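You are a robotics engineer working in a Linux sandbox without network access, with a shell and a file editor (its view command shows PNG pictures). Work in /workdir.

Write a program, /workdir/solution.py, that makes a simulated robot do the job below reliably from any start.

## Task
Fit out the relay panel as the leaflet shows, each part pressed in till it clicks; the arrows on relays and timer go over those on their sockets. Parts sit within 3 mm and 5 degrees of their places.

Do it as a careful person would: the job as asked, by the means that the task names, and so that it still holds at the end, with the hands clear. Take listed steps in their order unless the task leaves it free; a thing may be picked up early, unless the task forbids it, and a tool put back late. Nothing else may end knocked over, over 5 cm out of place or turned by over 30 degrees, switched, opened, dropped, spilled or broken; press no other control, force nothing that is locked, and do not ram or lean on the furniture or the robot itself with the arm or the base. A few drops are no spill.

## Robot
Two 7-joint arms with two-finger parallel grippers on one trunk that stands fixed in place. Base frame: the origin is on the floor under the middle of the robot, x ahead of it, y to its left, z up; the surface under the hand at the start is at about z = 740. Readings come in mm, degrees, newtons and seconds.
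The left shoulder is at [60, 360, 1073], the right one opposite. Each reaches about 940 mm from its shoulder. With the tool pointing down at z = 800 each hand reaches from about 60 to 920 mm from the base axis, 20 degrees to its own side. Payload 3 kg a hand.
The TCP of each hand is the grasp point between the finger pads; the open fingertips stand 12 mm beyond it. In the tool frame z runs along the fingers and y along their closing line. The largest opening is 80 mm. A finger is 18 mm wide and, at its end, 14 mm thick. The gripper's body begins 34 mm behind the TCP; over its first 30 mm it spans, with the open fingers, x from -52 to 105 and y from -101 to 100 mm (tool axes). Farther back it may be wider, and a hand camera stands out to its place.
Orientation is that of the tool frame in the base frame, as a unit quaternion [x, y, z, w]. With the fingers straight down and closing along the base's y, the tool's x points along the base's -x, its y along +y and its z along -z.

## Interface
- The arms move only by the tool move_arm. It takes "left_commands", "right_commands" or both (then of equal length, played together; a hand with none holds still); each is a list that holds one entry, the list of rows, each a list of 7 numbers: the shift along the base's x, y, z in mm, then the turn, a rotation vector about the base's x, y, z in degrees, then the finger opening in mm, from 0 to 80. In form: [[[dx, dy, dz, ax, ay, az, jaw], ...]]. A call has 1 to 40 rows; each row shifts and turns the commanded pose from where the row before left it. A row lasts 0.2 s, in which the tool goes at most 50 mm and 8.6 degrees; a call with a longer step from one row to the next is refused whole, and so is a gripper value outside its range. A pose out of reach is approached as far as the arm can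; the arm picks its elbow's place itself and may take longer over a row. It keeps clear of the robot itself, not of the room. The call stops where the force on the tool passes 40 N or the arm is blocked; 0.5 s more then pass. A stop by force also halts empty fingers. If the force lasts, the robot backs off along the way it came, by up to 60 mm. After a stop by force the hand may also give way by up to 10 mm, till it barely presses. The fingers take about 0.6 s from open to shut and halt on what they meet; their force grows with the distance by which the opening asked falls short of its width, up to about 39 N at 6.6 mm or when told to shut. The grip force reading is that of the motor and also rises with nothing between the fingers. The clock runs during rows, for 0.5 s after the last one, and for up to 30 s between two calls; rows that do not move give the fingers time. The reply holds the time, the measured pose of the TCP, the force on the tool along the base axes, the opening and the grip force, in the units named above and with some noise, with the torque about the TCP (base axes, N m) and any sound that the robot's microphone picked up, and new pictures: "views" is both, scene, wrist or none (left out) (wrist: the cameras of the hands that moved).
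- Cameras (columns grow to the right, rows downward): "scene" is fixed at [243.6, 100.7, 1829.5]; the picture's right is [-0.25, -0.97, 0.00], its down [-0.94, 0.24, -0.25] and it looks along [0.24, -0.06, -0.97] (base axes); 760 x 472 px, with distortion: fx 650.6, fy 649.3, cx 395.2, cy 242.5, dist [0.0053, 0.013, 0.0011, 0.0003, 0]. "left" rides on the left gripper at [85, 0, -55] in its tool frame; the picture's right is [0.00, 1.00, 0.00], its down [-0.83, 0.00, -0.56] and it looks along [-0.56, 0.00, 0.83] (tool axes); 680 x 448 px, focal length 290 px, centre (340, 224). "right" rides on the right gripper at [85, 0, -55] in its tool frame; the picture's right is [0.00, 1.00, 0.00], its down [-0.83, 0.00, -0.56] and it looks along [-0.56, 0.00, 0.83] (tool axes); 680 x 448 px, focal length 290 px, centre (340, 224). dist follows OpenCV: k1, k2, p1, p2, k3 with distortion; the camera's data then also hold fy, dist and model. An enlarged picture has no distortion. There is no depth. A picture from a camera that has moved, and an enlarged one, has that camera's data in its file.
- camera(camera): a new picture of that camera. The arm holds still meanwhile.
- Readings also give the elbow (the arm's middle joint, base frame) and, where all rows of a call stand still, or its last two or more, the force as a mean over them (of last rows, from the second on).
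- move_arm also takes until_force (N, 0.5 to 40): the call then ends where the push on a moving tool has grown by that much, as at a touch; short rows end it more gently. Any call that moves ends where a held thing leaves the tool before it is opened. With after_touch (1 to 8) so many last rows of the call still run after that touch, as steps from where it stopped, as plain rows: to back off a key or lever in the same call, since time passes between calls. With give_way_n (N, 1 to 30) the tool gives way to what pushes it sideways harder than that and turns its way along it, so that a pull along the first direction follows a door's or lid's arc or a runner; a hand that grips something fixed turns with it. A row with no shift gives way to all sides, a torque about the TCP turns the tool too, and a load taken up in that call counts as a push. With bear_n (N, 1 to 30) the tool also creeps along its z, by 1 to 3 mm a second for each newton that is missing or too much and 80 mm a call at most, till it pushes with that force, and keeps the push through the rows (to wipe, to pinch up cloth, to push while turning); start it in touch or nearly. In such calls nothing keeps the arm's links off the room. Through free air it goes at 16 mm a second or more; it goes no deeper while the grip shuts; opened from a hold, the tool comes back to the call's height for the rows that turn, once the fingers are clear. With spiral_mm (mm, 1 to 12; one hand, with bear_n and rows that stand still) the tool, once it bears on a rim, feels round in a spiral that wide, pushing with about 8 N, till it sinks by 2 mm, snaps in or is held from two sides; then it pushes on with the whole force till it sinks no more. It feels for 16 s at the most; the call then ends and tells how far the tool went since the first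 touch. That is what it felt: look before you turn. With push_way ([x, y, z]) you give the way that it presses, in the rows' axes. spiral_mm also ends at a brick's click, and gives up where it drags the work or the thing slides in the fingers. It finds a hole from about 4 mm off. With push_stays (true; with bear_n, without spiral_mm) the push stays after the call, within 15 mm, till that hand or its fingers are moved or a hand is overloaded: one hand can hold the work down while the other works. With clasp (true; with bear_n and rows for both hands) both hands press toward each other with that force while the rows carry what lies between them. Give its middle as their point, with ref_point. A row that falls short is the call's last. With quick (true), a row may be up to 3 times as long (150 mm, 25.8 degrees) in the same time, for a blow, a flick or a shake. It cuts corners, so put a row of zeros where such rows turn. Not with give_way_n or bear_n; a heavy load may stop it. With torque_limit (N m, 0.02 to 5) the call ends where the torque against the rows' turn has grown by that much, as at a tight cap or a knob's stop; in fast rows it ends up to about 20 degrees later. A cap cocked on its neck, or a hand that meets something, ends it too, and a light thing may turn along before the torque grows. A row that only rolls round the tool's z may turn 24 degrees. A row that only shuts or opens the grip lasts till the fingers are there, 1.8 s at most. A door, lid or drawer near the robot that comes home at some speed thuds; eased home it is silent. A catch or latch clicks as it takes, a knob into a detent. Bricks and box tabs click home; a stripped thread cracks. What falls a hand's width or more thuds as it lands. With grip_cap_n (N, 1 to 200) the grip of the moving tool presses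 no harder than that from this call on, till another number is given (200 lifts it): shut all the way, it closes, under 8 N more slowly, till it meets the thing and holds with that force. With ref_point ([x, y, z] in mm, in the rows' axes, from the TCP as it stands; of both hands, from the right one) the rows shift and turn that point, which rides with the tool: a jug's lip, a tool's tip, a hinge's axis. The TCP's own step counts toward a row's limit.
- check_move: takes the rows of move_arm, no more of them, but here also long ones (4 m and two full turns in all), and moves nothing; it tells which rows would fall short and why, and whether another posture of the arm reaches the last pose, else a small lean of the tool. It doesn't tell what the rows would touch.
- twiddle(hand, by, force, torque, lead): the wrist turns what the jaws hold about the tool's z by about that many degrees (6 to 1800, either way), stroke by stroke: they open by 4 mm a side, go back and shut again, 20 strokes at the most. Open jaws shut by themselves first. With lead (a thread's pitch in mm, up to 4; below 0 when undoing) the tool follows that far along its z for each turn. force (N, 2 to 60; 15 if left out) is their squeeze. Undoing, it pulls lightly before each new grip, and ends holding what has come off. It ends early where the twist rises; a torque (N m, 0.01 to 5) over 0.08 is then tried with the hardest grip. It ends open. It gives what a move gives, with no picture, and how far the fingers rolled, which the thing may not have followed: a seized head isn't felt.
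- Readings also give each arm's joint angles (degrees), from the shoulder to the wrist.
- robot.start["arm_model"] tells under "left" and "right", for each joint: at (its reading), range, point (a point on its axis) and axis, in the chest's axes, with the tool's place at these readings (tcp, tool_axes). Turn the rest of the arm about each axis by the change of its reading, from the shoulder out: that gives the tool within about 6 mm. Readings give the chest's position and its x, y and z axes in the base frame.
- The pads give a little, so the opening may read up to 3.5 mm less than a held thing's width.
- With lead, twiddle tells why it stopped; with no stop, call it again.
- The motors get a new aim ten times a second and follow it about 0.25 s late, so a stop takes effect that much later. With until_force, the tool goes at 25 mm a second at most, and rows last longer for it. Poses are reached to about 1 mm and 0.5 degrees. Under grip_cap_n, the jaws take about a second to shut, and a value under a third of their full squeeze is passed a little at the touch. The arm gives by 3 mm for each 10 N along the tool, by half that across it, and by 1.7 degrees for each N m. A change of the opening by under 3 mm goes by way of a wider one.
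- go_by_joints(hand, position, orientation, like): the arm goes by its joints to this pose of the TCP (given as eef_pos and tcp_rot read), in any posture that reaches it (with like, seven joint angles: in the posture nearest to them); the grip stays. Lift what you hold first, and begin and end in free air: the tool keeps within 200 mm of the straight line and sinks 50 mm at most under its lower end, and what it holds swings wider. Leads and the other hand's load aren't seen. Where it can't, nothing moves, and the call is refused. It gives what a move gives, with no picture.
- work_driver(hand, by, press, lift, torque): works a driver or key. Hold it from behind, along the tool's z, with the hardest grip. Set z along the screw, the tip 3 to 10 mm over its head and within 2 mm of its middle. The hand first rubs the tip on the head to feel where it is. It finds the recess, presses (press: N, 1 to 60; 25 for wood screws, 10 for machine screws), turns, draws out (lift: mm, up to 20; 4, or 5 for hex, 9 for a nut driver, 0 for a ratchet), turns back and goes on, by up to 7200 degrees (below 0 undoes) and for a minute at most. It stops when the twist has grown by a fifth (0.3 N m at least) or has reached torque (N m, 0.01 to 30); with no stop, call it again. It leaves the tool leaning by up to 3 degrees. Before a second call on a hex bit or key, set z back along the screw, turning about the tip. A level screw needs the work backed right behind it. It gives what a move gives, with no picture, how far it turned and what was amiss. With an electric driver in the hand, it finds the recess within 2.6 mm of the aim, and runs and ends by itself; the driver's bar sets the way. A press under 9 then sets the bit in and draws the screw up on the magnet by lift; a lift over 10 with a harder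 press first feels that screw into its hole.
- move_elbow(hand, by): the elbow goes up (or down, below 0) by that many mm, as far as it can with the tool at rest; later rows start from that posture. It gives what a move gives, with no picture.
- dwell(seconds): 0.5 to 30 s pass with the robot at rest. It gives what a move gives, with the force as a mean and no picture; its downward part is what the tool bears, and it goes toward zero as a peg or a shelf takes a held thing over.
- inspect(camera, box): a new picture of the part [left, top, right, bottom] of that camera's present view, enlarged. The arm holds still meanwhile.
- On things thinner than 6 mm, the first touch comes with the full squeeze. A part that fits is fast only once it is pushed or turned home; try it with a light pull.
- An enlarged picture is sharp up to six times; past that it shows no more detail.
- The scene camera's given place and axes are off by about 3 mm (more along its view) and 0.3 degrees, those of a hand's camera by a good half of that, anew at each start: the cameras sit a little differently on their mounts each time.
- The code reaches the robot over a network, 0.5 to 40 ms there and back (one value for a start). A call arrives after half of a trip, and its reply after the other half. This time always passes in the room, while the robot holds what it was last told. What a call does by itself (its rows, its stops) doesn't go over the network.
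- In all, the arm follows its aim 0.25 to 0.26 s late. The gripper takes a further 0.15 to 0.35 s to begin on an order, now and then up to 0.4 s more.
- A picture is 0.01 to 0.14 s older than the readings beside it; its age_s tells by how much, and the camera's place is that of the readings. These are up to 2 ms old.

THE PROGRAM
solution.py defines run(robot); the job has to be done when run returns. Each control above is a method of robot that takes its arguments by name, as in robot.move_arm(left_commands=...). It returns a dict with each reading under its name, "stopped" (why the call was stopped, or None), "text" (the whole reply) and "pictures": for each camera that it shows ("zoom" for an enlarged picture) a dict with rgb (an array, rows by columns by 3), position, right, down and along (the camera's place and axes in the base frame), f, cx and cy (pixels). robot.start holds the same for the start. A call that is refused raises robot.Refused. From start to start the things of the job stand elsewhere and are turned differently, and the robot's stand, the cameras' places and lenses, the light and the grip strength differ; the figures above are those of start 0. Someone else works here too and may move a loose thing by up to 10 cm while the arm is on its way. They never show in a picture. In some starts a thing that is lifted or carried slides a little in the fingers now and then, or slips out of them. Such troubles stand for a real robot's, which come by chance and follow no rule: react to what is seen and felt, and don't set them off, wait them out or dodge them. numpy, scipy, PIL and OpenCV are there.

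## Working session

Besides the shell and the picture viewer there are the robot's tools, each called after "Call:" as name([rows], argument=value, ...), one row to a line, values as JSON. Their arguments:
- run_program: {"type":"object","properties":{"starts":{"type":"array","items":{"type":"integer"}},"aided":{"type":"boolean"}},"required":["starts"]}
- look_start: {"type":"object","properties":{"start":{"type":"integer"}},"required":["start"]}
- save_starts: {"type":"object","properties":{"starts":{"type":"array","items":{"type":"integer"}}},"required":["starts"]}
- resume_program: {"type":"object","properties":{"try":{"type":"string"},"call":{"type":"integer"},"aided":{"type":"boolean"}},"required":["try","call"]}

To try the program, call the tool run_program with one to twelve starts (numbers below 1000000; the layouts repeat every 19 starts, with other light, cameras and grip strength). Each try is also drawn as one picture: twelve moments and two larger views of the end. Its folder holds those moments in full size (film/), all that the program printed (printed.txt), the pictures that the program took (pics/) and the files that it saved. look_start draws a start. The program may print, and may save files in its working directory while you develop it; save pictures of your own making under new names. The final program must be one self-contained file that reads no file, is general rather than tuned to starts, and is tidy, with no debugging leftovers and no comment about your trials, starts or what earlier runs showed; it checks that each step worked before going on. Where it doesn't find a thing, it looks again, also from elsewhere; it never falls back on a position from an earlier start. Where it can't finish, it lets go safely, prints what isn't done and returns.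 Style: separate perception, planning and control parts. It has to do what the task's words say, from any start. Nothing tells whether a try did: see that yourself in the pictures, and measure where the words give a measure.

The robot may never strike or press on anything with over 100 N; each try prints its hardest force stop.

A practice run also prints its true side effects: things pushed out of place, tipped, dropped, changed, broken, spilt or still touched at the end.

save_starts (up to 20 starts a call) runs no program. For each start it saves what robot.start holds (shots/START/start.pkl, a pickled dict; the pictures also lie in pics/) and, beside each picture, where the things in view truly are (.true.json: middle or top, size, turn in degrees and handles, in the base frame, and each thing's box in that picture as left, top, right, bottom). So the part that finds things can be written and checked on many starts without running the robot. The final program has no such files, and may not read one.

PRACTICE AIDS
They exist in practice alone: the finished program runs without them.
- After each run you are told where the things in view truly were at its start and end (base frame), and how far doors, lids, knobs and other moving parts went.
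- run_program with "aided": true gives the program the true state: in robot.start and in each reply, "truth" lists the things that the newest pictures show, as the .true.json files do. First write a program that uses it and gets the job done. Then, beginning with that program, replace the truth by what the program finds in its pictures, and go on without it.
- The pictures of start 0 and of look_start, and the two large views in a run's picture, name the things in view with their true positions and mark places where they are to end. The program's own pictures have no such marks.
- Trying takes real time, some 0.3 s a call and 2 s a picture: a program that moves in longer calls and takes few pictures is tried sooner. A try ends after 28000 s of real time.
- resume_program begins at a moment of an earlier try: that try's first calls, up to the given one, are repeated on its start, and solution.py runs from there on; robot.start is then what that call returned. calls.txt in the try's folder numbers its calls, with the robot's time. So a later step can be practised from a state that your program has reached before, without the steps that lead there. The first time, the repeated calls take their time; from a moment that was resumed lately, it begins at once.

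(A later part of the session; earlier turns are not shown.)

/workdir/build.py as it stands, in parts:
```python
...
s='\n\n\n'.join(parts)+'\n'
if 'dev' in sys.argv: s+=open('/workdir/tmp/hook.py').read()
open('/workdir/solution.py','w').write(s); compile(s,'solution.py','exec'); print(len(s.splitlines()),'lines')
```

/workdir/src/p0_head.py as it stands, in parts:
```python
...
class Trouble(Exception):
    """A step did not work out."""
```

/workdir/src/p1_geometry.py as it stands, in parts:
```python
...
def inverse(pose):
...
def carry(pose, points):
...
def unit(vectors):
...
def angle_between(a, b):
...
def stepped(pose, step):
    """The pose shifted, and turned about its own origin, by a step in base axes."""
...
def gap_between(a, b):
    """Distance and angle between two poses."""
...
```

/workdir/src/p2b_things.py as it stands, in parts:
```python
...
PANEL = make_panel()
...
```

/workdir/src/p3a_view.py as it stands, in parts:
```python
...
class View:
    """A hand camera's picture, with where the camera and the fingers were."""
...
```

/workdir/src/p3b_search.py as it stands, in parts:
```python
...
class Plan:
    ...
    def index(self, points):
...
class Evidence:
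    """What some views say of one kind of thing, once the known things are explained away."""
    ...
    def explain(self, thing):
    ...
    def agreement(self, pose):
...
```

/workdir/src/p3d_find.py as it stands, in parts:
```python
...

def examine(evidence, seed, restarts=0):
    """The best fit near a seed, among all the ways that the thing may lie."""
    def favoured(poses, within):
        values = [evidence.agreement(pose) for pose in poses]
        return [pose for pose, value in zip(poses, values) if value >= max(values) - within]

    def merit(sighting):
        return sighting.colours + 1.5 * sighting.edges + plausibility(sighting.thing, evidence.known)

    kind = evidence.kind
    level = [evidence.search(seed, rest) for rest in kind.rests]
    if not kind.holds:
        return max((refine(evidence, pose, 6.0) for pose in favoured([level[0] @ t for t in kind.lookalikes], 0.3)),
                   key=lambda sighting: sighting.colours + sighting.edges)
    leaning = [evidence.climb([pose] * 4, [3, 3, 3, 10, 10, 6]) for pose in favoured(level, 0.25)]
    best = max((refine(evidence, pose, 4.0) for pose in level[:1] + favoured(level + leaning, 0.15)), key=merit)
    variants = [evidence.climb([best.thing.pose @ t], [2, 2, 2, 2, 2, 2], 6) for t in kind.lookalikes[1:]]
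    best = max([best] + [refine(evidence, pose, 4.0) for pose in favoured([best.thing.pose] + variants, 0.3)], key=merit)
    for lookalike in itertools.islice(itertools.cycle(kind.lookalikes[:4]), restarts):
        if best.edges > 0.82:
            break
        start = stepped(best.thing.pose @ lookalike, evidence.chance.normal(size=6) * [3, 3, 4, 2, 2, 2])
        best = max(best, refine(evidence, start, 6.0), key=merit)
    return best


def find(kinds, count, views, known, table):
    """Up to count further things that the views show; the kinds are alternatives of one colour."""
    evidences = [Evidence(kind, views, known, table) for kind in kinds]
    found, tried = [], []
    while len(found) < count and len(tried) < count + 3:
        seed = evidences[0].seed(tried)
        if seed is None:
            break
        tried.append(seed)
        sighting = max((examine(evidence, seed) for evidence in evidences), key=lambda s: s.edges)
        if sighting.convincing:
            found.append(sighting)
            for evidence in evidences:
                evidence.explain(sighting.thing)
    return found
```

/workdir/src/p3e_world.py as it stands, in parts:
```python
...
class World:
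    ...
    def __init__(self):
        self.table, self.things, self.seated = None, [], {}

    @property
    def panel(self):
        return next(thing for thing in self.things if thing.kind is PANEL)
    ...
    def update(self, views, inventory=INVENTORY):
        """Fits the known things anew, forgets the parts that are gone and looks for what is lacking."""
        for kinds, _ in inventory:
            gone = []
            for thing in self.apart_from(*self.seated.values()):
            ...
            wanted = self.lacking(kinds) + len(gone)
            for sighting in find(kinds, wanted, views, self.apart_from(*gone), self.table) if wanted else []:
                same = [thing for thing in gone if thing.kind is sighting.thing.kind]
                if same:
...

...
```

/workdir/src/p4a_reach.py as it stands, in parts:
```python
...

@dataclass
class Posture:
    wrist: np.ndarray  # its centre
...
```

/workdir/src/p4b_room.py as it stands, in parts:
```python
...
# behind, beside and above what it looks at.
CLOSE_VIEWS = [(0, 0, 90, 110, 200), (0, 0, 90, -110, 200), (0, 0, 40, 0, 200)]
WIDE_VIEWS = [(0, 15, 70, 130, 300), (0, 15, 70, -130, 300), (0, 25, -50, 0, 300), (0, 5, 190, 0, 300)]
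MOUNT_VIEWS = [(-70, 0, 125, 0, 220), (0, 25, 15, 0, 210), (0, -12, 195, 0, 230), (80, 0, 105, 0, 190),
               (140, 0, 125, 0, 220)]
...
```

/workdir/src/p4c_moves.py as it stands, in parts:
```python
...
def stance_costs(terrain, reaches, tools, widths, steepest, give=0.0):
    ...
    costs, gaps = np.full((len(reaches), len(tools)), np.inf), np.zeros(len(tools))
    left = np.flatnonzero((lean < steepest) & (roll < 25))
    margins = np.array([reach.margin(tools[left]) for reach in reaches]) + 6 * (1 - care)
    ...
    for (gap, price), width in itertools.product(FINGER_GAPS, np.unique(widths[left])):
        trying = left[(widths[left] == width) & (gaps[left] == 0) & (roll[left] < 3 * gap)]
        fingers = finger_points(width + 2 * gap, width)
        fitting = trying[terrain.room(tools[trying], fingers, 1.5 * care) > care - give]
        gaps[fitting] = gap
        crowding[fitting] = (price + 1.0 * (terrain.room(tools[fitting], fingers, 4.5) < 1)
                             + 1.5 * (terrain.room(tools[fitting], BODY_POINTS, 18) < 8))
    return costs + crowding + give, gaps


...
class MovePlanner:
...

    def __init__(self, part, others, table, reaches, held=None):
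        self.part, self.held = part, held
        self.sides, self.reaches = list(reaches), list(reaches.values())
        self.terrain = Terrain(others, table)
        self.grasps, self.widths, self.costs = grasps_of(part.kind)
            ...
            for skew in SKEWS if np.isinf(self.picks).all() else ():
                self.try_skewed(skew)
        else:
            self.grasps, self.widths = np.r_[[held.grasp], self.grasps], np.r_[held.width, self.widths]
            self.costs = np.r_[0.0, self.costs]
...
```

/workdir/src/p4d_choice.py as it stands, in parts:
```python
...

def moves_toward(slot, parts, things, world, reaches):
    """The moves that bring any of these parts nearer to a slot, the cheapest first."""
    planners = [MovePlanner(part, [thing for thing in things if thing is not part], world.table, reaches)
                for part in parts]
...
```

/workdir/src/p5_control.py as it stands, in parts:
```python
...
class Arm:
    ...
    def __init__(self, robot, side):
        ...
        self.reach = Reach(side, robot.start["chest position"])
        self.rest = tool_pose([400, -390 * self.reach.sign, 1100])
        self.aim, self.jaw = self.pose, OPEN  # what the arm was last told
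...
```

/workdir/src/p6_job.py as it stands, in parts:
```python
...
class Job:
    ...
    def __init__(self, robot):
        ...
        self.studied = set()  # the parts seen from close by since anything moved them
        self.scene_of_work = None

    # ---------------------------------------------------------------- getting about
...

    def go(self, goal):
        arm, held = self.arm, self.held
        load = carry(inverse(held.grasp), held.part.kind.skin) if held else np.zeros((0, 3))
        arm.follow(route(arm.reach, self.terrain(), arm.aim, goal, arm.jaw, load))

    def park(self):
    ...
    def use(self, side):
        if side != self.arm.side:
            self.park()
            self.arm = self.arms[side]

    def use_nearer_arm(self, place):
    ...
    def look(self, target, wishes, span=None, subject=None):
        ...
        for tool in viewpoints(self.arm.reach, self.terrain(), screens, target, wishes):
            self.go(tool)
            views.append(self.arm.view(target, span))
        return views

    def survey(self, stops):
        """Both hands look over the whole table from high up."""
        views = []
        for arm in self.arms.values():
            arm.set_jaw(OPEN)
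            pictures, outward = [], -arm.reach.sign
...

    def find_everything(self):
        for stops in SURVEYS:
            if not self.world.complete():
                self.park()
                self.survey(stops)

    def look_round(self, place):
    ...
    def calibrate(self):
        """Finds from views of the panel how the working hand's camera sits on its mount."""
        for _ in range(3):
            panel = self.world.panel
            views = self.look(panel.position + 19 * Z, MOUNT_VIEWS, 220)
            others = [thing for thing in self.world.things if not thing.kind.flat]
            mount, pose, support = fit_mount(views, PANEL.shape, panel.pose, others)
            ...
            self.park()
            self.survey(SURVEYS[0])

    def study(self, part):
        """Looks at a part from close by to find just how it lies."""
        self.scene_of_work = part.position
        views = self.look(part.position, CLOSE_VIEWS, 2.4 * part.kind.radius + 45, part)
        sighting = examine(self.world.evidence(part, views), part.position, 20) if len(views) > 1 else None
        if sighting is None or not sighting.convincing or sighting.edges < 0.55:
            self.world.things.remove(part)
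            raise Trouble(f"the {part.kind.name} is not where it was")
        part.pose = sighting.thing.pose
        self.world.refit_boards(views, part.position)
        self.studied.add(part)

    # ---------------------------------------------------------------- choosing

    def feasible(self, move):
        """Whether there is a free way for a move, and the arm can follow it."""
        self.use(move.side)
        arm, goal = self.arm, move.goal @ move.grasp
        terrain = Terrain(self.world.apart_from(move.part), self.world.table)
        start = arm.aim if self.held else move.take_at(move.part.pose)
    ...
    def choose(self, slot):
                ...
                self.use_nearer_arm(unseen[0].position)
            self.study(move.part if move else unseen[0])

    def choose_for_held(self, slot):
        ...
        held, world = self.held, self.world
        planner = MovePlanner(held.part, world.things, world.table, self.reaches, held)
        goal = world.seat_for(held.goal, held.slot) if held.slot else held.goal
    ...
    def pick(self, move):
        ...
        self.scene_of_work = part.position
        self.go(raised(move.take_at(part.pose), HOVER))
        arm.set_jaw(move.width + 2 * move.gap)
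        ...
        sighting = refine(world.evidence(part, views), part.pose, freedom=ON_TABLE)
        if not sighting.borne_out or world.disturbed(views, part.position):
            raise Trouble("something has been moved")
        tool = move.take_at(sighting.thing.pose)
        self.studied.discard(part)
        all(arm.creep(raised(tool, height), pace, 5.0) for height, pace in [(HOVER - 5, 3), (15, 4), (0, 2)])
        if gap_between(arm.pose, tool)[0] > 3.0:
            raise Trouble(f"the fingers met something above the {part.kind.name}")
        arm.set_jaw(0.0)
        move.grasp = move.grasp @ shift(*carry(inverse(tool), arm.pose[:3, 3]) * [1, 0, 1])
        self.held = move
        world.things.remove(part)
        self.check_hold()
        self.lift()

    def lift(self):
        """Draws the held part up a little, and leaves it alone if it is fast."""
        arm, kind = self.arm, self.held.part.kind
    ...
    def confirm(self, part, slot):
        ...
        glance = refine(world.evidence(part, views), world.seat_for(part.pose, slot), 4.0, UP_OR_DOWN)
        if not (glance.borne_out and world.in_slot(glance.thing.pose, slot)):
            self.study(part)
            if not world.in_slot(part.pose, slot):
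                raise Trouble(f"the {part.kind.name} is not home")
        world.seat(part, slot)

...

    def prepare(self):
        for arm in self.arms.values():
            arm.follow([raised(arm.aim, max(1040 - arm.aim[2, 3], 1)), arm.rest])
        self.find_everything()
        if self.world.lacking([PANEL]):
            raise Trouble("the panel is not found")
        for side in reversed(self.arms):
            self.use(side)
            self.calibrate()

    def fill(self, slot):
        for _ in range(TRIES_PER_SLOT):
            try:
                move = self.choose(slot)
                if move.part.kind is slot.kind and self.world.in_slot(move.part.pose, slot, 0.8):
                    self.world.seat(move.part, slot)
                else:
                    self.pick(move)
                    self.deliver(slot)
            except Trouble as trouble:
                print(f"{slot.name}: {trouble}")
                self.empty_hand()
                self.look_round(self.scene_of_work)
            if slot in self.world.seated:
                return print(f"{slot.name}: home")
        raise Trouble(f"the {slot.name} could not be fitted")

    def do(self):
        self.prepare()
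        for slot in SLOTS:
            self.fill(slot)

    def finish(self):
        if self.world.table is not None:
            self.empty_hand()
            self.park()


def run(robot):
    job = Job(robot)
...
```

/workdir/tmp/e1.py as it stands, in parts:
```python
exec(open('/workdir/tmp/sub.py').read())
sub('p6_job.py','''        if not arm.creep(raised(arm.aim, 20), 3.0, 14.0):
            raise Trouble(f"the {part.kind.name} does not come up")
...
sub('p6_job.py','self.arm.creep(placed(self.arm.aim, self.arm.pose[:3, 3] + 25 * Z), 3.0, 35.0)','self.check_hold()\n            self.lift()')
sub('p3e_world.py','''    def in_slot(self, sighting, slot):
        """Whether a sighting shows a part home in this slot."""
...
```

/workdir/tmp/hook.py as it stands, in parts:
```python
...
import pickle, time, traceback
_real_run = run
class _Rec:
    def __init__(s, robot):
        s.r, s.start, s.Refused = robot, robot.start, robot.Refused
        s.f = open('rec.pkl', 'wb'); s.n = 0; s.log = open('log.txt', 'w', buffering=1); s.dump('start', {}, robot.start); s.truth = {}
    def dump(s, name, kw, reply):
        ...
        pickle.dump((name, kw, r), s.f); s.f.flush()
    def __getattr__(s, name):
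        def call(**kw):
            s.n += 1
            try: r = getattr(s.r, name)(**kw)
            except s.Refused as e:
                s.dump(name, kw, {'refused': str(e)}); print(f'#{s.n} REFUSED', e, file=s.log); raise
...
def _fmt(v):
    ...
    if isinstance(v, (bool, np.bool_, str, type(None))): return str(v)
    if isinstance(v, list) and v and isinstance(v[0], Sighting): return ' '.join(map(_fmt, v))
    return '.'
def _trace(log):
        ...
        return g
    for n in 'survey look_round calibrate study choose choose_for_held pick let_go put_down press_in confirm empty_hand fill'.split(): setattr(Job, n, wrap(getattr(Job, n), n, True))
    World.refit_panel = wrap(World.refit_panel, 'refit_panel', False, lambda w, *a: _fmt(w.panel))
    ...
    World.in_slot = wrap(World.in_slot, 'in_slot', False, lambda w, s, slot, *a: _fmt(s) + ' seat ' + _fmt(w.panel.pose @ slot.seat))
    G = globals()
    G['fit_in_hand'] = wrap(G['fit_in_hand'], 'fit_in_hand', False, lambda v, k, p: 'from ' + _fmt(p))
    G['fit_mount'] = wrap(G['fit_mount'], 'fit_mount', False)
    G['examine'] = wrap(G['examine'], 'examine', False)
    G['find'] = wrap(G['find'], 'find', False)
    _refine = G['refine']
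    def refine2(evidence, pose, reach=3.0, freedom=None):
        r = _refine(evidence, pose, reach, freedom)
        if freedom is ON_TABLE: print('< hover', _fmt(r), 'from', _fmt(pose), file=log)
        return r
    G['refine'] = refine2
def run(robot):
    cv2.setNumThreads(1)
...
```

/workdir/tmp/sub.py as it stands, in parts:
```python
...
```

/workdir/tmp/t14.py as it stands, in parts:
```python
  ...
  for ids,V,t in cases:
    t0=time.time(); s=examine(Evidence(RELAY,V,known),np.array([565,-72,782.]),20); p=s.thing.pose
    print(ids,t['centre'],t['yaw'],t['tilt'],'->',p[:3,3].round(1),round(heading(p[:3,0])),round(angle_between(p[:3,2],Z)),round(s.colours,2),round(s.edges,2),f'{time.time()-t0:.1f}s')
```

```bash
cd /workdir; cp -r src tmp/src_bak1; cat > /tmp/e.py <<'E'
exec(open('/workdir/tmp/sub.py').read())
sub('p5_control.py','tool_pose([400, -390 * self.reach.sign, 1100])','tool_pose([400, -400 * self.reach.sign, 1300])  # out of the other arm\'s way')
s=open('/workdir/src/p3d_find.py').read()
a=s.index('def examine('); 
s=s[:a]+'''def examine(evidence, seed, restarts=0):
    """The best fit near a seed, among all the ways that the thing may lie."""
    def favoured(poses, within):
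        values = [evidence.agreement(pose) for pose in poses]
        return [pose for pose, value in zip(poses, values) if value >= max(values) - within]

    def merit(sighting):
        return sighting.colours + 1.5 * sighting.edges + plausibility(sighting.thing, evidence.known)

    def or_lookalike(sighting):
        pose = sighting.thing.pose
        variants = [evidence.climb([pose @ t], np.full(6, 2.0), 6) for t in kind.lookalikes[1:]]
        return max([sighting] + [refine(evidence, p, 4.0) for p in favoured([pose] + variants, 0.3)], key=merit)

    def jolted(pose):
        lookalike = kind.lookalikes[chance.integers(len(kind.lookalikes))]
        return stepped(pose @ lookalike, chance.normal(size=6) * [3, 3, 4, 2, 2, 2])

    def tumbled(pose):
        starts = [stepped(pose, np.r_[0, 0, 0, way]) for way in Rotation.random(8, chance).as_rotvec(degrees=True)]
        return evidence.climb(starts, [5, 5, 5, 20, 20, 20], 16)

    kind, chance = evidence.kind, evidence.chance
    level = [evidence.search(seed, rest) for rest in kind.rests]
    if not kind.holds:
        poses = favoured([level[0] @ lookalike for lookalike in kind.lookalikes], 0.3)
        return max((refine(evidence, pose, 6.0) for pose in poses), key=lambda s: s.colours + s.edges)
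    leaning = [evidence.climb([pose] * 4, [3, 3, 3, 10, 10, 6]) for pose in favoured(level, 0.25)]
    poses = level[:1] + favoured(level + leaning, 0.15)
    best = or_lookalike(max((refine(evidence, pose, 4.0) for pose in poses), key=merit))
    for attempt in range(restarts):
        if best.edges > 0.84 - 0.1 * attempt / restarts:
            break
        rival = refine(evidence, (tumbled if attempt % 4 else jolted)(best.thing.pose), 5.5)
        if merit(rival) > merit(best) + 0.02:
            best = or_lookalike(rival)
    return best


def find(kinds, count, views, known, table):
    """Up to count further things that the views show, and the doubtful sightings beside them.

    The kinds are alternatives of one colour.
    """
    evidences = [Evidence(kind, views, known, table) for kind in kinds]
    found, doubtful, tried = [], [], []
    while len(found) < count and len(tried) < count + 3:
        seed = evidences[0].seed(tried)
        if seed is None:
            break
        tried.append(seed)
        sighting = max((examine(evidence, seed) for evidence in evidences), key=lambda s: s.edges)
        (found if sighting.convincing else doubtful).append(sighting)
        for evidence in evidences if sighting.convincing else []:
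            evidence.explain(sighting.thing)
    return found, doubtful
'''
open('/workdir/src/p3d_find.py','w').write(s)
E
python3 /tmp/e.py; sed -i 's/782.\]),20)/782.]),120)/' tmp/t14.py; OMP_NUM_THREADS=1 python3 tmp/t14.py
```

```text
(364, 366, 368) [563.0, -70.0, 790.0] -8.0 24 -> [562.9 -70.5 790.3] -9 25 0.71 0.91 2.5s
(394, 396, 398) [563.0, -70.0, 790.0] -8.0 24 -> [563.  -70.5 790.1] -8 25 0.74 0.92 4.8s
(424, 426, 428) [563.0, -70.0, 790.0] -8.0 24 -> [562.9 -70.4 790.3] -8 24 0.76 0.92 5.6s
(450, 452, 454) [563.0, -70.0, 790.0] -8.0 24 -> [563.  -70.3 789.9] -8 25 0.72 0.9 9.1s
(480, 482, 484) [561.0, -69.0, 790.0] -7.0 24 -> [560.7 -69.3 789.9] -7 24 0.76 0.9 2.7s
(509, 511, 513) [560.0, -69.0, 791.0] -6.0 26 -> [560.3 -69.  790.7] -6 27 0.76 0.9 8.1s
(526, 528, 530) [560.0, -69.0, 791.0] -6.0 26 -> [560.4 -69.4 790.8] -7 27 0.77 0.9 11.1s
(556, 558, 560) [560.0, -69.0, 791.0] -6.0 26 -> [560.7 -69.2 790.5] -7 27 0.76 0.89 4.5s
(588, 590, 592) [560.0, -69.0, 791.0] -6.0 26 -> [560.6 -69.2 790.4] -6 27 0.73 0.9 10.0s
```

```bash
cd /workdir; cat > /tmp/e.py <<'E'
exec(open('/workdir/tmp/sub.py').read())
sub('p3d_find.py','if best.edges > 0.84 - 0.1 * attempt / restarts:','if best.edges > 0.84 - 0.1 * attempt / restarts or best.colours < 0:')
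sub('p3e_world.py','''        self.table, self.things, self.seated = None, [], {}
''','''        self.table, self.things, self.seated = None, [], {}
        self.doubts = []  # what might be parts that are lacking
        self.mishaps = []  # tool poses at which a pick went wrong
''')
sub('p3e_world.py','''        for kinds, _ in inventory:
            gone = []''','''        self.doubts = []
        for kinds, _ in inventory:
            gone = []''')
sub('p3e_world.py','''            for sighting in find(kinds, wanted, views, self.apart_from(*gone), self.table) if wanted else []:
''','''            found, doubtful = find(kinds, wanted, views, self.apart_from(*gone), self.table)
            self.doubts += [s.thing for s in doubtful if s.thing.kind.holds and s.colours > 0]
            for sighting in found:
''')
sub('p3d_find.py','''    evidences = [Evidence(kind, views, known, table) for kind in kinds]
''','''    evidences = [Evidence(kind, views, known, table) for kind in kinds if count]
''')
sub('p4a_reach.py','''@dataclass
class Posture''','''def backed(tools, distance):
    """Tool poses drawn back upward, within the plane between their fingers."""
    across, result = tools[..., :3, 1], tools.copy()
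    result[..., :3, 3] += distance * unit(Z - across * across[..., 2:])
    return result


@dataclass
class Posture''')
sub('p4c_moves.py','(lean < steepest) & (roll < 25)','(lean < steepest) & (roll < 40)')
sub('p4c_moves.py',' & (gaps[left] == 0) & (roll[left] < 3 * gap)]',' & (gaps[left] == 0)]')
sub('p4c_moves.py','''        fitting = trying[terrain.room(tools[trying], fingers, 1.5 * care) > care - give]
''','''        fitting = trying[terrain.room(tools[trying], fingers, 1.5 * care) > care - give]
        for distance in (12, 24, 36):
            rolled = fitting[roll[fitting] > 3]
            caught = rolled[terrain.room(backed(tools[rolled], distance), fingers, 1.5) < 1]
            fitting = np.setdiff1d(fitting, caught)
''')
sub('p4c_moves.py','return costs + crowding + give, gaps','return costs + crowding + roll / 10 + give, gaps')
sub('p4c_moves.py','''@dataclass
class Move:''','''def wariness(tools, mishaps):
    """A price for each tool pose that is much like one at which a pick went wrong."""
    price = np.zeros(len(tools))
    for pose in mishaps:
        distance = np.linalg.norm(tools[:, :3, 3] - pose[:3, 3], axis=1)
        twist = angle_between(tools[:, :3, 1], pose[:3, 1])
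        angle = angle_between(tools[:, :3, 2], pose[:3, 2]) + np.minimum(twist, 180 - twist)
        price += 8 * np.exp(-(distance / 12) ** 2 - (angle / 25) ** 2)
    return price


@dataclass
class Move:''')
sub('p4c_moves.py','def __init__(self, part, others, table, reaches, held=None):','def __init__(self, part, others, world, reaches, held=None):')
sub('p4c_moves.py','Terrain(others, table)','Terrain(others, world.table)')
sub('p4c_moves.py','''                self.try_skewed(skew)
''','''                self.try_skewed(skew)
            self.picks += wariness(part.pose @ self.grasps, world.mishaps)
''')
sub('p4d_choice.py','world.table, reaches)','world, reaches)',2)
sub('p6_job.py','world.things, world.table, self.reaches, held','world.things, world, self.reaches, held')
sub('p4b_room.py','''CLOSE_VIEWS = [(0, 0, 90, 110, 200), (0, 0, 90, -110, 200), (0, 0, 40, 0, 200)]
''','''CLOSE_VIEWS = [(0, 0, 90, 110, 200), (0, 0, 90, -110, 200), (0, 0, 40, 0, 200)]
OTHER_VIEWS = [(-70, 0, 110, 0, 190), (0, 25, -10, 0, 200), (100, 0, 110, 0, 190)]
''')
sub('p6_job.py','''        self.scene_of_work = None
''','''        self.scene_of_work = None  # where things may have changed last
''')
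sub('p6_job.py','''    def go(self, goal):
        arm, held = self.arm, self.held
        load = carry(inverse(held.grasp), held.part.kind.skin) if held else np.zeros((0, 3))
        arm.follow(route(arm.reach, self.terrain(), arm.aim, goal, arm.jaw, load))
''','''    def way_to(self, goal):
        arm, held = self.arm, self.held
        load = carry(inverse(held.grasp), held.part.kind.skin) if held else np.zeros((0, 3))
        return route(arm.reach, self.terrain(), arm.aim, goal, arm.jaw, load)

    def go(self, goal):
        self.arm.follow(self.way_to(goal))

    def can_go(self, goal):
        try:
            return self.arm.can_follow(self.way_to(goal))
        except Trouble:
            return False
''')
sub('p6_job.py','''            self.go(tool)
            views.append(self.arm.view(target, span))
''','''            if self.can_go(tool):
                self.go(tool)
                views.append(self.arm.view(target, span))
''')
sub('p6_job.py','''    def find_everything(self):
        for stops in SURVEYS:
            if not self.world.complete():
                self.park()
                self.survey(stops)
''','''    def settle_doubts(self):
        """Looks from close by at what might be a part that is lacking."""
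        doubts, self.world.doubts = self.world.doubts, []
        for part in doubts:
            if self.world.lacking([part.kind]):
                self.world.things.append(part)
                self.use_nearer_arm(part.position)
                self.study(part)

    def find_everything(self):
        self.settle_doubts()
        for stops in SURVEYS:
            if not self.world.complete():
                self.survey(stops)
                self.settle_doubts()
''')
sub('p6_job.py','''        """Both hands look over the whole table from high up."""
        views = []
''','''        """Both hands look over the whole table from high up."""
        self.park()
        views = []
''')
sub('p6_job.py','''            self.park()
            self.survey(SURVEYS[0])
''','''            self.survey(SURVEYS[0])
''')
s=open('/workdir/src/p6_job.py').read()
a,b=s.index('    def study('),s.index('    # ---------------------------------------------------------------- choosing')
s=s[:a]+'''    def study(self, part):
        """Looks at a part from close by to find just how it lies; forgets it if it is not there."""
        self.scene_of_work = part.position
        views, sighting = [], Sighting(part, 0.0, 0.0)
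        for wishes in (CLOSE_VIEWS, OTHER_VIEWS):
            views += self.look(part.position, wishes, 2.4 * part.kind.radius + 45, part)
            if len(views) > 1:
                sighting = examine(self.world.evidence(part, views), part.position, 120)
                part.pose = sighting.thing.pose
                if sighting.edges > 0.74 or sighting.colours < 0.1:
                    break
        if not sighting.convincing or sighting.edges < 0.55:
            self.world.things.remove(part)
            return False
        self.world.refit_boards(views, part.position)
        self.studied.add(part)
        return True

'''+s[b:]
open('/workdir/src/p6_job.py','w').write(s)
sub('p6_job.py','''            self.study(move.part if move else unseen[0])
''','''            part = move.part if move else unseen[0]
            if not self.study(part):
                raise Trouble(f"the {part.kind.name} is not where it was")
''')
sub('p6_job.py','''        if not (glance.borne_out and world.in_slot(glance.thing.pose, slot)):
            self.study(part)
            if not world.in_slot(part.pose, slot):
                raise Trouble(f"the {part.kind.name} is not home")
''','''        at_a_glance = glance.borne_out and world.in_slot(glance.thing.pose, slot)
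        if not (at_a_glance or self.study(part) and world.in_slot(part.pose, slot)):
            raise Trouble(f"the {part.kind.name} is not home")
''')
sub('p6_job.py','self.go(raised(move.take_at(part.pose), HOVER))','self.go(backed(move.take_at(part.pose), HOVER))')
sub('p6_job.py','''        if not sighting.borne_out or world.disturbed(views, part.position):
            raise Trouble("something has been moved")
        tool = move.take_at(sighting.thing.pose)
        self.studied.discard(part)
        all(arm.creep(raised(tool, height), pace, 5.0) for height, pace in [(HOVER - 5, 3), (15, 4), (0, 2)])
        if gap_between(arm.pose, tool)[0] > 3.0:
''','''        tool = move.take_at(sighting.thing.pose)
        world.mishaps.append(tool)
        if not sighting.borne_out or world.disturbed(views, part.position):
            raise Trouble("things do not lie as they did")
        self.studied.discard(part)
        for height, pace in [(HOVER - 5, 3), (15, 4), (0, 2)]:
            if not arm.creep(backed(tool, height), pace, 5.0):
                break
        if gap_between(arm.pose, tool)[0] > 3.0:
''')
sub('p6_job.py','''        self.check_hold()
        self.lift()

    def lift''','''        self.check_hold()
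        self.lift()
        world.mishaps.pop()

    def lift''')
s=open('/workdir/src/p6_job.py').read()
a,b=s.index('    def prepare('),s.index('    def do(')
s=s[:a]+'''    def prepare(self):
        for arm in self.arms.values():
            arm.follow([raised(arm.aim, max(1040 - arm.aim[2, 3], 1)), arm.rest])
        for stops in SURVEYS:
            if any(self.world.lacking(kinds) for kinds, _ in SCENERY):
                self.survey(stops)
        if self.world.lacking([PANEL]):
            raise Trouble("the panel is not found")
        for side in reversed(self.arms):
            self.use(side)
            self.calibrate()
        self.find_everything()

    def advance(self, slot):
        """Makes one move toward filling a slot."""
        move = self.choose(slot)
        if move.part.kind is slot.kind and self.world.in_slot(move.part.pose, slot, 0.8):
            self.world.seat(move.part, slot)
        else:
            self.pick(move)
            self.deliver(slot)

    def fill(self, slot):
        upset = False
        for _ in range(TRIES_PER_SLOT):
            try:
                if upset:
                    self.empty_hand()
                    self.look_round(self.scene_of_work)
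                upset = False
                self.advance(slot)
            except (Trouble, self.arm.robot.Refused) as trouble:
                print(f"{slot.name}: {trouble}")
                upset = True
            if slot in self.world.seated:
                return print(f"{slot.name}: home")
        raise Trouble(f"the {slot.name} could not be fitted")

'''+s[b:]
open('/workdir/src/p6_job.py','w').write(s)
sub('p6_job.py','''        for _ in range(3):
            panel = self.world.panel
''','''        for _ in range(3):
            panel = self.world.panel
            self.scene_of_work = panel.position
''')
# hook
sub('/workdir/tmp/hook.py','''            s.n += 1
            try: r = getattr(s.r, name)(**kw)
''','''            s.n += 1
            try: r = s.inject(kw) if name == 'move_arm' and INJECT else getattr(s.r, name)(**kw)
''')
sub('/workdir/tmp/hook.py','''    def __getattr__(s, name):''','''    def inject(s, kw):
        h = 'left' if 'left_commands' in kw else 'right'; rows = np.array(kw[h + '_commands'][0]); job = JOB[0]
        level = np.linalg.norm(rows.sum(0)[:2])
        if not (job.held and level > 30 and len(job.world.seated) not in s.dropped and s.rng.random() < INJECT): return s.r.move_arm(**kw)
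        s.dropped.add(len(job.world.seated)); k = s.rng.integers(max(len(rows) - 3, 1))
        rows = np.r_[rows, np.zeros((4, 7))][:k + 4]; rows[k:, 6] = min(job.held.width + 10, 80)
        s.r.move_arm(**{h + '_commands': [rows.tolist()]}); s.n += 1
        r = dict(s.r.move_arm(**{h + '_commands': [[[0.] * 7] * 3]})); r['stopped'] = 'INJECTED slip'; s.dump('filler', {}, {})
        print('INJECT', job.held.part.kind.name, r[h + '_eef_pos'], file=s.log)
        return r
    def __getattr__(s, name):''')
sub('/workdir/tmp/hook.py','s.truth = {}','s.truth = {}; s.dropped = set(); s.rng = np.random.default_rng(int(np.asarray(robot.start["pictures"]["scene"]["rgb"]).sum()) + SEED)')
sub('/workdir/tmp/hook.py','''    if isinstance(v, list) and v and''','''    if isinstance(v, list) and not v: return '[]'
    if isinstance(v, list) and v and''')
sub('/workdir/tmp/hook.py','''    G = globals()
    G['fit_in_hand']''','''    G = globals()
    _init, _view, _study = Job.__init__, View.__init__, G['examine']
    def init(job, robot): _init(job, robot); JOB.append(job)
    def view(v, picture, *a): _view(v, picture, *a); v.args = ({**picture, 'rgb': cv2.imencode('.jpg', np.asarray(picture['rgb']), [1, 98, cv2.IMWRITE_JPEG_SAMPLING_FACTOR, 0x111111])[1]}, *a) if 0 else (picture, *a)
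    Job.__init__, View.__init__ = init, view
    states = open('states.pkl', 'wb'); _choose = Job.choose
    def state(job): w = job.world; return dict(n=job.arm.robot.n, table=w.table, things=[(t.kind.name, t.pose) for t in w.things], seated={s.name: w.things.index(t) for s, t in w.seated.items()}, mishaps=w.mishaps, mounts={h: a.mount for h, a in job.arms.items()}, tones={h: a.tone for h, a in job.arms.items()}, offsets={h: np.mean(a.camera_offsets, 0) for h, a in job.arms.items()})
    for n in ('choose', 'study', 'pick', 'look_round'):
        def saver(job, *a, f=getattr(Job, n), n=n):
            pickle.dump((n, state(job)), states); states.flush(); return f(job, *a)
        setattr(Job, n, saver)
    G['fit_in_hand']''')
sub('/workdir/tmp/hook.py','''    def view(v, picture, *a): _view(v, picture, *a); v.args = ({**picture, 'rgb': cv2.imencode('.jpg', np.asarray(picture['rgb']), [1, 98, cv2.IMWRITE_JPEG_SAMPLING_FACTOR, 0x111111])[1]}, *a) if 0 else (picture, *a)
    Job.__init__, View.__init__ = init, view
''','''    Job.__init__ = init
''')
sub('/workdir/tmp/hook.py',"_real_run = run\n","_real_run = run\nJOB = []\n")
sub('/workdir/tmp/hook.py',"calibrate study choose","calibrate study settle_doubts choose")
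sub('/workdir/tmp/hook.py',"    G['find'] = wrap(G['find'], 'find', False)\n","    _find = G['find']; _wfind = wrap(_find, 'find', False); G['find'] = lambda k, c, *a: (_wfind if c else _find)(k, c, *a)\n")
sub('/workdir/build.py',"if 'dev' in sys.argv: s+=open('/workdir/tmp/hook.py').read()","if 'dev' in sys.argv: s+=f'\\nINJECT, SEED = {(sys.argv+[0])[2]}, {(sys.argv+[0,0])[3]}\\n'+open('/workdir/tmp/hook.py').read()")
E
python3 /tmp/e.py && python3 build.py dev 0.3; du -sh runs; df -h /workdir | tail -1
```

```text
2293 lines
2.1G	runs
/dev/vda        252G  3.6G   78G   5% /
```

Call:
run_program(starts=[4,24,26,9,10,11], aided=true)

```text
start 4: the program crashed; ended at 668 s after 481 calls; force stops 0; side effects: none; picture: runs/017_start4/film.png
truly, at the start (base frame, mm): relay panel middle [533.0, -64.0, 759.0], turned -85.0 degrees; cartridge fuse middle [652.0, 93.0, 747.0], turned -65.0 degrees; cartridge fuse middle [726.0, 150.0, 757.0], turned -112.0 degrees; cartridge fuse middle [641.0, 352.0, 747.0], turned 169.0 degrees; fuse cover middle [686.0, 258.0, 775.0], turned 140.0 degrees; amber relay middle [658.0, -62.0, 771.0], turned -28.0 degrees; amber relay middle [781.0, -237.0, 771.0], turned 90.0 degrees; amber relay middle [605.0, -454.0, 771.0], turned 125.0 degrees; blue timer middle [738.0, -167.0, 757.0], turned 95.0 degrees; green terminal plug middle [758.0, -69.0, 754.0], turned 137.0 degrees; orange terminal plug middle [792.0, -323.0, 747.0], turned -90.0 degrees; fuse board middle [624.0, 220.0, 750.0], turned -90.0 degrees; relay board middle [624.0, -340.0, 752.0], turned -90.0 degrees; relay panel leaflet middle [918.0, -16.0, 873.0], turned -88.0 degrees
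truly, at the end (base frame, mm): relay panel middle [512.0, -42.0, 759.0], turned -85.0 degrees; cartridge fuse middle [470.0, 50.0, 773.0], turned -85.0 degrees; cartridge fuse middle [503.0, 53.0, 773.0], turned -85.0 degrees; cartridge fuse middle [536.0, 56.0, 773.0], turned 95.0 degrees; fuse cover middle [503.0, 53.0, 779.0], turned 95.0 degrees; amber relay middle [658.0, -62.0, 771.0], turned -28.0 degrees; amber relay middle [781.0, -237.0, 771.0], turned 90.0 degrees; amber relay middle [605.0, -454.0, 771.0], turned 125.0 degrees; blue timer middle [738.0, -167.0, 757.0], turned 95.0 degrees; green terminal plug middle [758.0, -69.0, 754.0], turned 137.0 degrees; orange terminal plug middle [792.0, -323.0, 747.0], turned -90.0 degrees; fuse board middle [624.0, 220.0, 750.0], turned -90.0 degrees
hand was stopped on its way
#191 back fuse: the hand was stopped on its way
#281 front fuse: the hand was stopped on its way
#406 fuse cover: the hand was stopped on its way
#461 fuse cover: the fuse cover is not home
#480 fuse cover: the fuse cover is not where it was
Traceback (most recent call last):
  File "solution.py", line 2293, in run
    _real_run(r); builtins.print('real', round(time.time() - t), 'cpu', round(time.process_time()))
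    ~~~~~~~~~^^^
  File "solution.py", line 2188, in run
    stage()
    ~~~~~^^
  File "solution.py", line 2176, in do
    self.fill(slot)
    ~~~~~~~~~^^^^^^
  File "solution.py", line 2252, in g
    try: r = f(*a, **k)
             ~^^^^^^^^^
  File "solution.py", line 2163, in fill
    self.look_round(self.scene_of_work)
    ~~~~~~~~~~~~~~~^^^^^^^^^^^^^^^^^^^^
  File "solution.py", line 2270, in saver
    pickle.dump((n, state(job)), states); states.flush(); return f(job, *a)
                                                                 ~^^^^^^^^^
  File "solution.py", line 2252, in g
    try: r = f(*a, **k)
             ~^^^^^^^^^
  File "solution.py", line 1901, in look_round
    self.world.update(self.look(np.r_[place[:2], TABLE + 20], WIDE_VIEWS))
    ~~~~~~~~~~~~~~~~~^^^^^^^^^^^^^^^^^^^^^^^^^^^^^^^^^^^^^^^^^^^^^^^^^^^^^
  File "solution.py", line 2252, in g
    try: r = f(*a, **k)
             ~^^^^^^^^^
  File "solution.py", line 1063, in update
    found, doubtful = find(kinds, wanted, views, self.apart_from(*gone), self.table)
                      ~~~~^^^^^^^^^^^^^^^^^^^^^^^^^^^^^^^^^^^^^^^^^^^^^^^^^^^^^^^^^^
  File "solution.py", line 2275, in <lambda>
    _find = G['find']; _wfind = wrap(_find, 'find', False); G['find'] = lambda k, c, *a: (_wfind if c else _find)(k, c, *a)
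                                                                                         ~~~~~~~~~~~~~~~~~~~~~~~~^^^^^^^^^^
  File "solution.py", line 2252, in g
    try: r = f(*a, **k)
             ~^^^^^^^^^
  File "solution.py", line 995, in find
    seed = evidences[0].seed(tried)
  File "solution.py", line 709, in seed
    layers.append(cv2.GaussianBlur(total[..., 0] / (total[..., 1] + 1), (0, 0), blur / SURVEY_PLAN.cell))
                                   ~~~~~^^^^^^^^
TypeError: 'int' object is not subscriptable

start 24: the program ran to its end; ended at 1870 s after 1239 calls; force stops 0; side effects: none; picture: runs/017_start24/film.png
truly, at the start (base frame, mm): relay panel middle [515.0, 43.0, 759.0], turned -92.0 degrees; cartridge fuse middle [550.0, 301.0, 757.0], turned 117.0 degrees; cartridge fuse middle [387.0, 197.0, 747.0], turned 14.0 degrees; cartridge fuse middle [606.0, 236.0, 747.0], turned 61.0 degrees; fuse cover middle [525.0, 437.0, 773.0], turned -108.0 degrees; amber relay middle [632.0, -147.0, 771.0], turned -141.0 degrees; amber relay middle [382.0, -235.0, 781.0], turned 58.0 degrees; amber relay middle [338.0, -79.0, 757.0], turned 35.0 degrees; blue timer middle [325.0, -12.0, 774.0], turned -168.0 degrees; green terminal plug middle [461.0, -374.0, 747.0], turned -161.0 degrees; orange terminal plug middle [545.0, -327.0, 764.0], turned 43.0 degrees; fuse board middle [474.0, 320.0, 750.0], turned -90.0 degrees; relay panel leaflet middle [778.0, -7.0, 873.0], turned -89.0 degrees; relay board middle [474.0, -240.0, 752.0], turned -90.0 degrees
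truly, at the end (base frame, mm): relay panel middle [513.0, 43.0, 759.0], turned -92.0 degrees; cartridge fuse middle [517.0, 139.0, 773.0], turned 88.0 degrees; cartridge fuse middle [484.0, 140.0, 773.0], turned 88.0 degrees; cartridge fuse middle [550.0, 138.0, 773.0], turned 88.0 degrees; fuse cover middle [517.0, 139.0, 779.0], turned -92.0 degrees; amber relay middle [548.0, 52.0, 787.0], turned -92.0 degrees; amber relay middle [480.0, 55.0, 787.0], turned -91.0 degrees; amber relay middle [546.0, -12.0, 787.0], turned -92.0 degrees; blue timer middle [478.0, -9.0, 789.0], turned -92.0 degrees; green terminal plug middle [540.0, -73.0, 768.0], turned -92.0 degrees; orange terminal plug middle [480.0, -71.0, 768.0], turned -92.0 degrees
#124 middle fuse: the hand was stopped on its way
#239 back fuse: the hand was stopped on its way
#356 front fuse: the hand was stopped on its way
#389 front fuse: things do not lie as they did
#428 front fuse: the fingers met something above the fuse
#638 relay K2: the hand was stopped on its way
#891 relay K3: the hand was stopped on its way
#1016 timer: the hand was stopped on its way
#1182 orange plug X2: the hand was stopped on its way
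#1239 All parts are home.
real 1743 cpu 400

start 26: the program ran to its end; ended at 1243 s after 846 calls; force stops 0; side effects: none; picture: runs/017_start26/film.png
truly, at the start (base frame, mm): relay panel middle [670.0, -21.0, 759.0], turned -101.0 degrees; cartridge fuse middle [687.0, 251.0, 757.0], turned -79.0 degrees; cartridge fuse middle [466.0, 9.0, 747.0], turned 128.0 degrees; cartridge fuse middle [452.0, 131.0, 747.0], turned 162.0 degrees; fuse cover middle [546.0, 348.0, 775.0], turned -119.0 degrees; amber relay middle [413.0, -234.0, 771.0], turned -19.0 degrees; amber relay middle [483.0, -123.0, 771.0], turned -34.0 degrees; amber relay middle [759.0, -256.0, 757.0], turned -101.0 degrees; blue timer middle [526.0, -398.0, 784.0], turned 42.0 degrees; green terminal plug middle [633.0, -392.0, 764.0], turned 164.0 degrees; orange terminal plug middle [432.0, -174.0, 755.0], turned -106.0 degrees; fuse board middle [600.0, 285.0, 750.0], turned -91.0 degrees; relay board middle [580.0, -313.0, 752.0], turned -88.0 degrees; relay panel leaflet middle [900.0, -94.0, 873.0], turned -93.0 degrees
truly, at the end (base frame, mm): relay panel middle [670.0, -21.0, 759.0], turned -101.0 degrees; cartridge fuse middle [655.0, 79.0, 773.0], turned -101.0 degrees; cartridge fuse middle [720.0, 67.0, 773.0], turned 79.0 degrees; cartridge fuse middle [688.0, 73.0, 773.0], turned 79.0 degrees; fuse cover middle [688.0, 74.0, 779.0], turned -101.0 degrees; amber relay middle [693.0, -80.0, 787.0], turned -100.0 degrees; amber relay middle [705.0, -17.0, 787.0], turned -101.0 degrees; amber relay middle [639.0, -5.0, 787.0], turned -101.0 degrees; blue timer middle [627.0, -68.0, 789.0], turned -101.0 degrees; green terminal plug middle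 [678.0, -140.0, 767.0], turned -101.0 degrees; orange terminal plug middle [619.0, -129.0, 768.0], turned -101.0 degrees
#101 middle fuse: the hand was stopped on its way
#268 front fuse: the hand was stopped on its way
#382 fuse cover: the hand was stopped on its way
#457 relay K1: the hand was stopped on its way
#572 relay K3: the hand was stopped on its way
#846 All parts are home.
real 1222 cpu 259

start 9: the program ran to its end; ended at 1328 s after 891 calls; force stops 0; side effects: none; picture: runs/017_start9/film.png
truly, at the start (base frame, mm): relay panel middle [632.0, 44.0, 759.0], turned -99.0 degrees; cartridge fuse middle [504.0, 72.0, 747.0], turned -94.0 degrees; cartridge fuse middle [508.0, 399.0, 757.0], turned -102.0 degrees; cartridge fuse middle [687.0, 314.0, 757.0], turned 95.0 degrees; fuse cover middle [600.0, 441.0, 773.0], turned 37.0 degrees; amber relay middle [591.0, -261.0, 774.0], turned 177.0 degrees; amber relay middle [581.0, -328.0, 781.0], turned 152.0 degrees; amber relay middle [493.0, -299.0, 781.0], turned 108.0 degrees; blue timer middle [727.0, -227.0, 774.0], turned -141.0 degrees; green terminal plug middle [436.0, -20.0, 754.0], turned 169.0 degrees; orange terminal plug middle [440.0, -334.0, 755.0], turned -103.0 degrees; relay board middle [574.0, -240.0, 752.0], turned -90.0 degrees; fuse board middle [574.0, 320.0, 750.0], turned -90.0 degrees; relay panel leaflet middle [876.0, 42.0, 873.0], turned -91.0 degrees
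truly, at the end (base frame, mm): relay panel middle [600.0, 43.0, 759.0], turned -99.0 degrees; cartridge fuse middle [582.0, 144.0, 773.0], turned -99.0 degrees; cartridge fuse middle [615.0, 138.0, 773.0], turned 81.0 degrees; cartridge fuse middle [647.0, 133.0, 773.0], turned 81.0 degrees; fuse cover middle [615.0, 138.0, 779.0], turned 81.0 degrees; amber relay middle [568.0, 59.0, 787.0], turned -99.0 degrees; amber relay middle [625.0, -15.0, 787.0], turned -99.0 degrees; amber relay middle [635.0, 48.0, 787.0], turned -99.0 degrees; blue timer middle [558.0, -5.0, 789.0], turned -99.0 degrees; green terminal plug middle [612.0, -76.0, 768.0], turned -99.0 degrees; orange terminal plug middle [553.0, -66.0, 767.0], turned -99.0 degrees
#104 middle fuse: the hand was stopped on its way
#307 relay K1: the hand was stopped on its way
#433 relay K2: the hand was stopped on its way
#513 relay K3: the hand was stopped on its way
#682 timer: the timer is not in the fingers
#772 green plug X1: the hand was stopped on its way
#891 All parts are home.
real 1277 cpu 268

start 10: the program ran to its end; ended at 1891 s after 1227 calls; force stops 0; side effects: none; picture: runs/017_start10/film.png
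truly, at the start (base frame, mm): relay panel middle [634.0, -15.0, 759.0], turned -89.0 degrees; cartridge fuse middle [765.0, 88.0, 747.0], turned 125.0 degrees; cartridge fuse middle [460.0, 74.0, 747.0], turned 54.0 degrees; cartridge fuse middle [582.0, 190.0, 757.0], turned 103.0 degrees; fuse cover middle [764.0, 233.0, 772.0], turned -23.0 degrees; amber relay middle [641.0, -388.0, 781.0], turned 66.0 degrees; amber relay middle [779.0, -221.0, 771.0], turned 84.0 degrees; amber relay middle [526.0, -348.0, 781.0], turned 122.0 degrees; blue timer middle [751.0, -304.0, 774.0], turned -26.0 degrees; green terminal plug middle [502.0, -68.0, 754.0], turned -50.0 degrees; orange terminal plug middle [479.0, -324.0, 755.0], turned 96.0 degrees; fuse board middle [617.0, 275.0, 750.0], turned -88.0 degrees; relay board middle [624.0, -290.0, 752.0], turned -90.0 degrees
truly, at the end (base frame, mm): relay panel middle [633.0, -15.0, 759.0], turned -90.0 degrees; cartridge fuse middle [666.0, 81.0, 773.0], turned 90.0 degrees; cartridge fuse middle [633.0, 81.0, 773.0], turned 90.0 degrees; cartridge fuse middle [600.0, 81.0, 773.0], turned 90.0 degrees; fuse cover middle [633.0, 81.0, 779.0], turned 90.0 degrees; amber relay middle [667.0, -5.0, 787.0], turned -90.0 degrees; amber relay middle [667.0, -69.0, 787.0], turned -90.0 degrees; amber relay middle [599.0, -5.0, 787.0], turned -90.0 degrees; blue timer middle [599.0, -69.0, 789.0], turned -89.0 degrees; green terminal plug middle [663.0, -130.0, 768.0], turned -90.0 degrees; orange terminal plug middle [603.0, -131.0, 768.0], turned -90.0 degrees
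#218 fuse cover: the hand was stopped on its way
#307 relay K1: the hand was stopped on its way
#408 relay K2: the hand was stopped on its way
#481 relay K3: things do not lie as they did
#523 relay K3: the hand was stopped on its way
#566 relay K3: the hand was stopped on its way
#821 timer: the timer is not in the fingers
#951 green plug X1: the hand met something on its way down
#1081 green plug X1: the hand was stopped on its way
#1167 orange plug X2: the hand was stopped on its way
#1227 All parts are home.
real 1742 cpu 384

start 11: the program ran to its end; ended at 1229 s after 844 calls; force stops 0; side effects: none; picture: runs/017_start11/film.png
truly, at the start (base frame, mm): relay panel middle [640.0, -99.0, 759.0], turned -88.0 degrees; cartridge fuse middle [486.0, 51.0, 747.0], turned -100.0 degrees; cartridge fuse middle [783.0, -74.0, 747.0], turned 159.0 degrees; cartridge fuse middle [717.0, 238.0, 757.0], turned -83.0 degrees; fuse cover middle [549.0, 225.0, 775.0], turned 67.0 degrees; amber relay middle [512.0, -156.0, 757.0], turned 136.0 degrees; amber relay middle [602.0, -510.0, 771.0], turned 138.0 degrees; amber relay middle [487.0, -259.0, 757.0], turned 61.0 degrees; blue timer middle [459.0, -328.0, 774.0], turned 141.0 degrees; green terminal plug middle [779.0, -381.0, 754.0], turned 53.0 degrees; orange terminal plug middle [461.0, -397.0, 755.0], turned -145.0 degrees; fuse board middle [624.0, 170.0, 750.0], turned -90.0 degrees; relay board middle [623.0, -384.0, 752.0], turned -89.0 degrees
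truly, at the end (base frame, mm): relay panel middle [640.0, -99.0, 759.0], turned -87.0 degrees; cartridge fuse middle [636.0, -3.0, 773.0], turned -87.0 degrees; cartridge fuse middle [603.0, -4.0, 773.0], turned 93.0 degrees; cartridge fuse middle [669.0, -2.0, 773.0], turned -87.0 degrees; fuse cover middle [636.0, -3.0, 779.0], turned -87.0 degrees; amber relay middle [676.0, -151.0, 787.0], turned -87.0 degrees; amber relay middle [673.0, -87.0, 787.0], turned -87.0 degrees; amber relay middle [637.0, -137.0, 783.0], turned 77.0 degrees; blue timer middle [459.0, -328.0, 774.0], turned 141.0 degrees; green terminal plug middle [779.0, -381.0, 754.0], turned 53.0 degrees; orange terminal plug middle [461.0, -397.0, 755.0], turned -145.0 degrees
#273 relay K1: the hand was stopped on its way
#358 relay K2: the hand was stopped on its way
#585 relay K3: the hand was stopped on its way
#611 relay K3: no way is seen to bring a relay
#634 relay K3: no way is seen to bring a relay
#841 Given up: the relay K3 could not be fitted
#844 Not done: relay K3, timer, green plug X1, orange plug X2
real 1268 cpu 310
```

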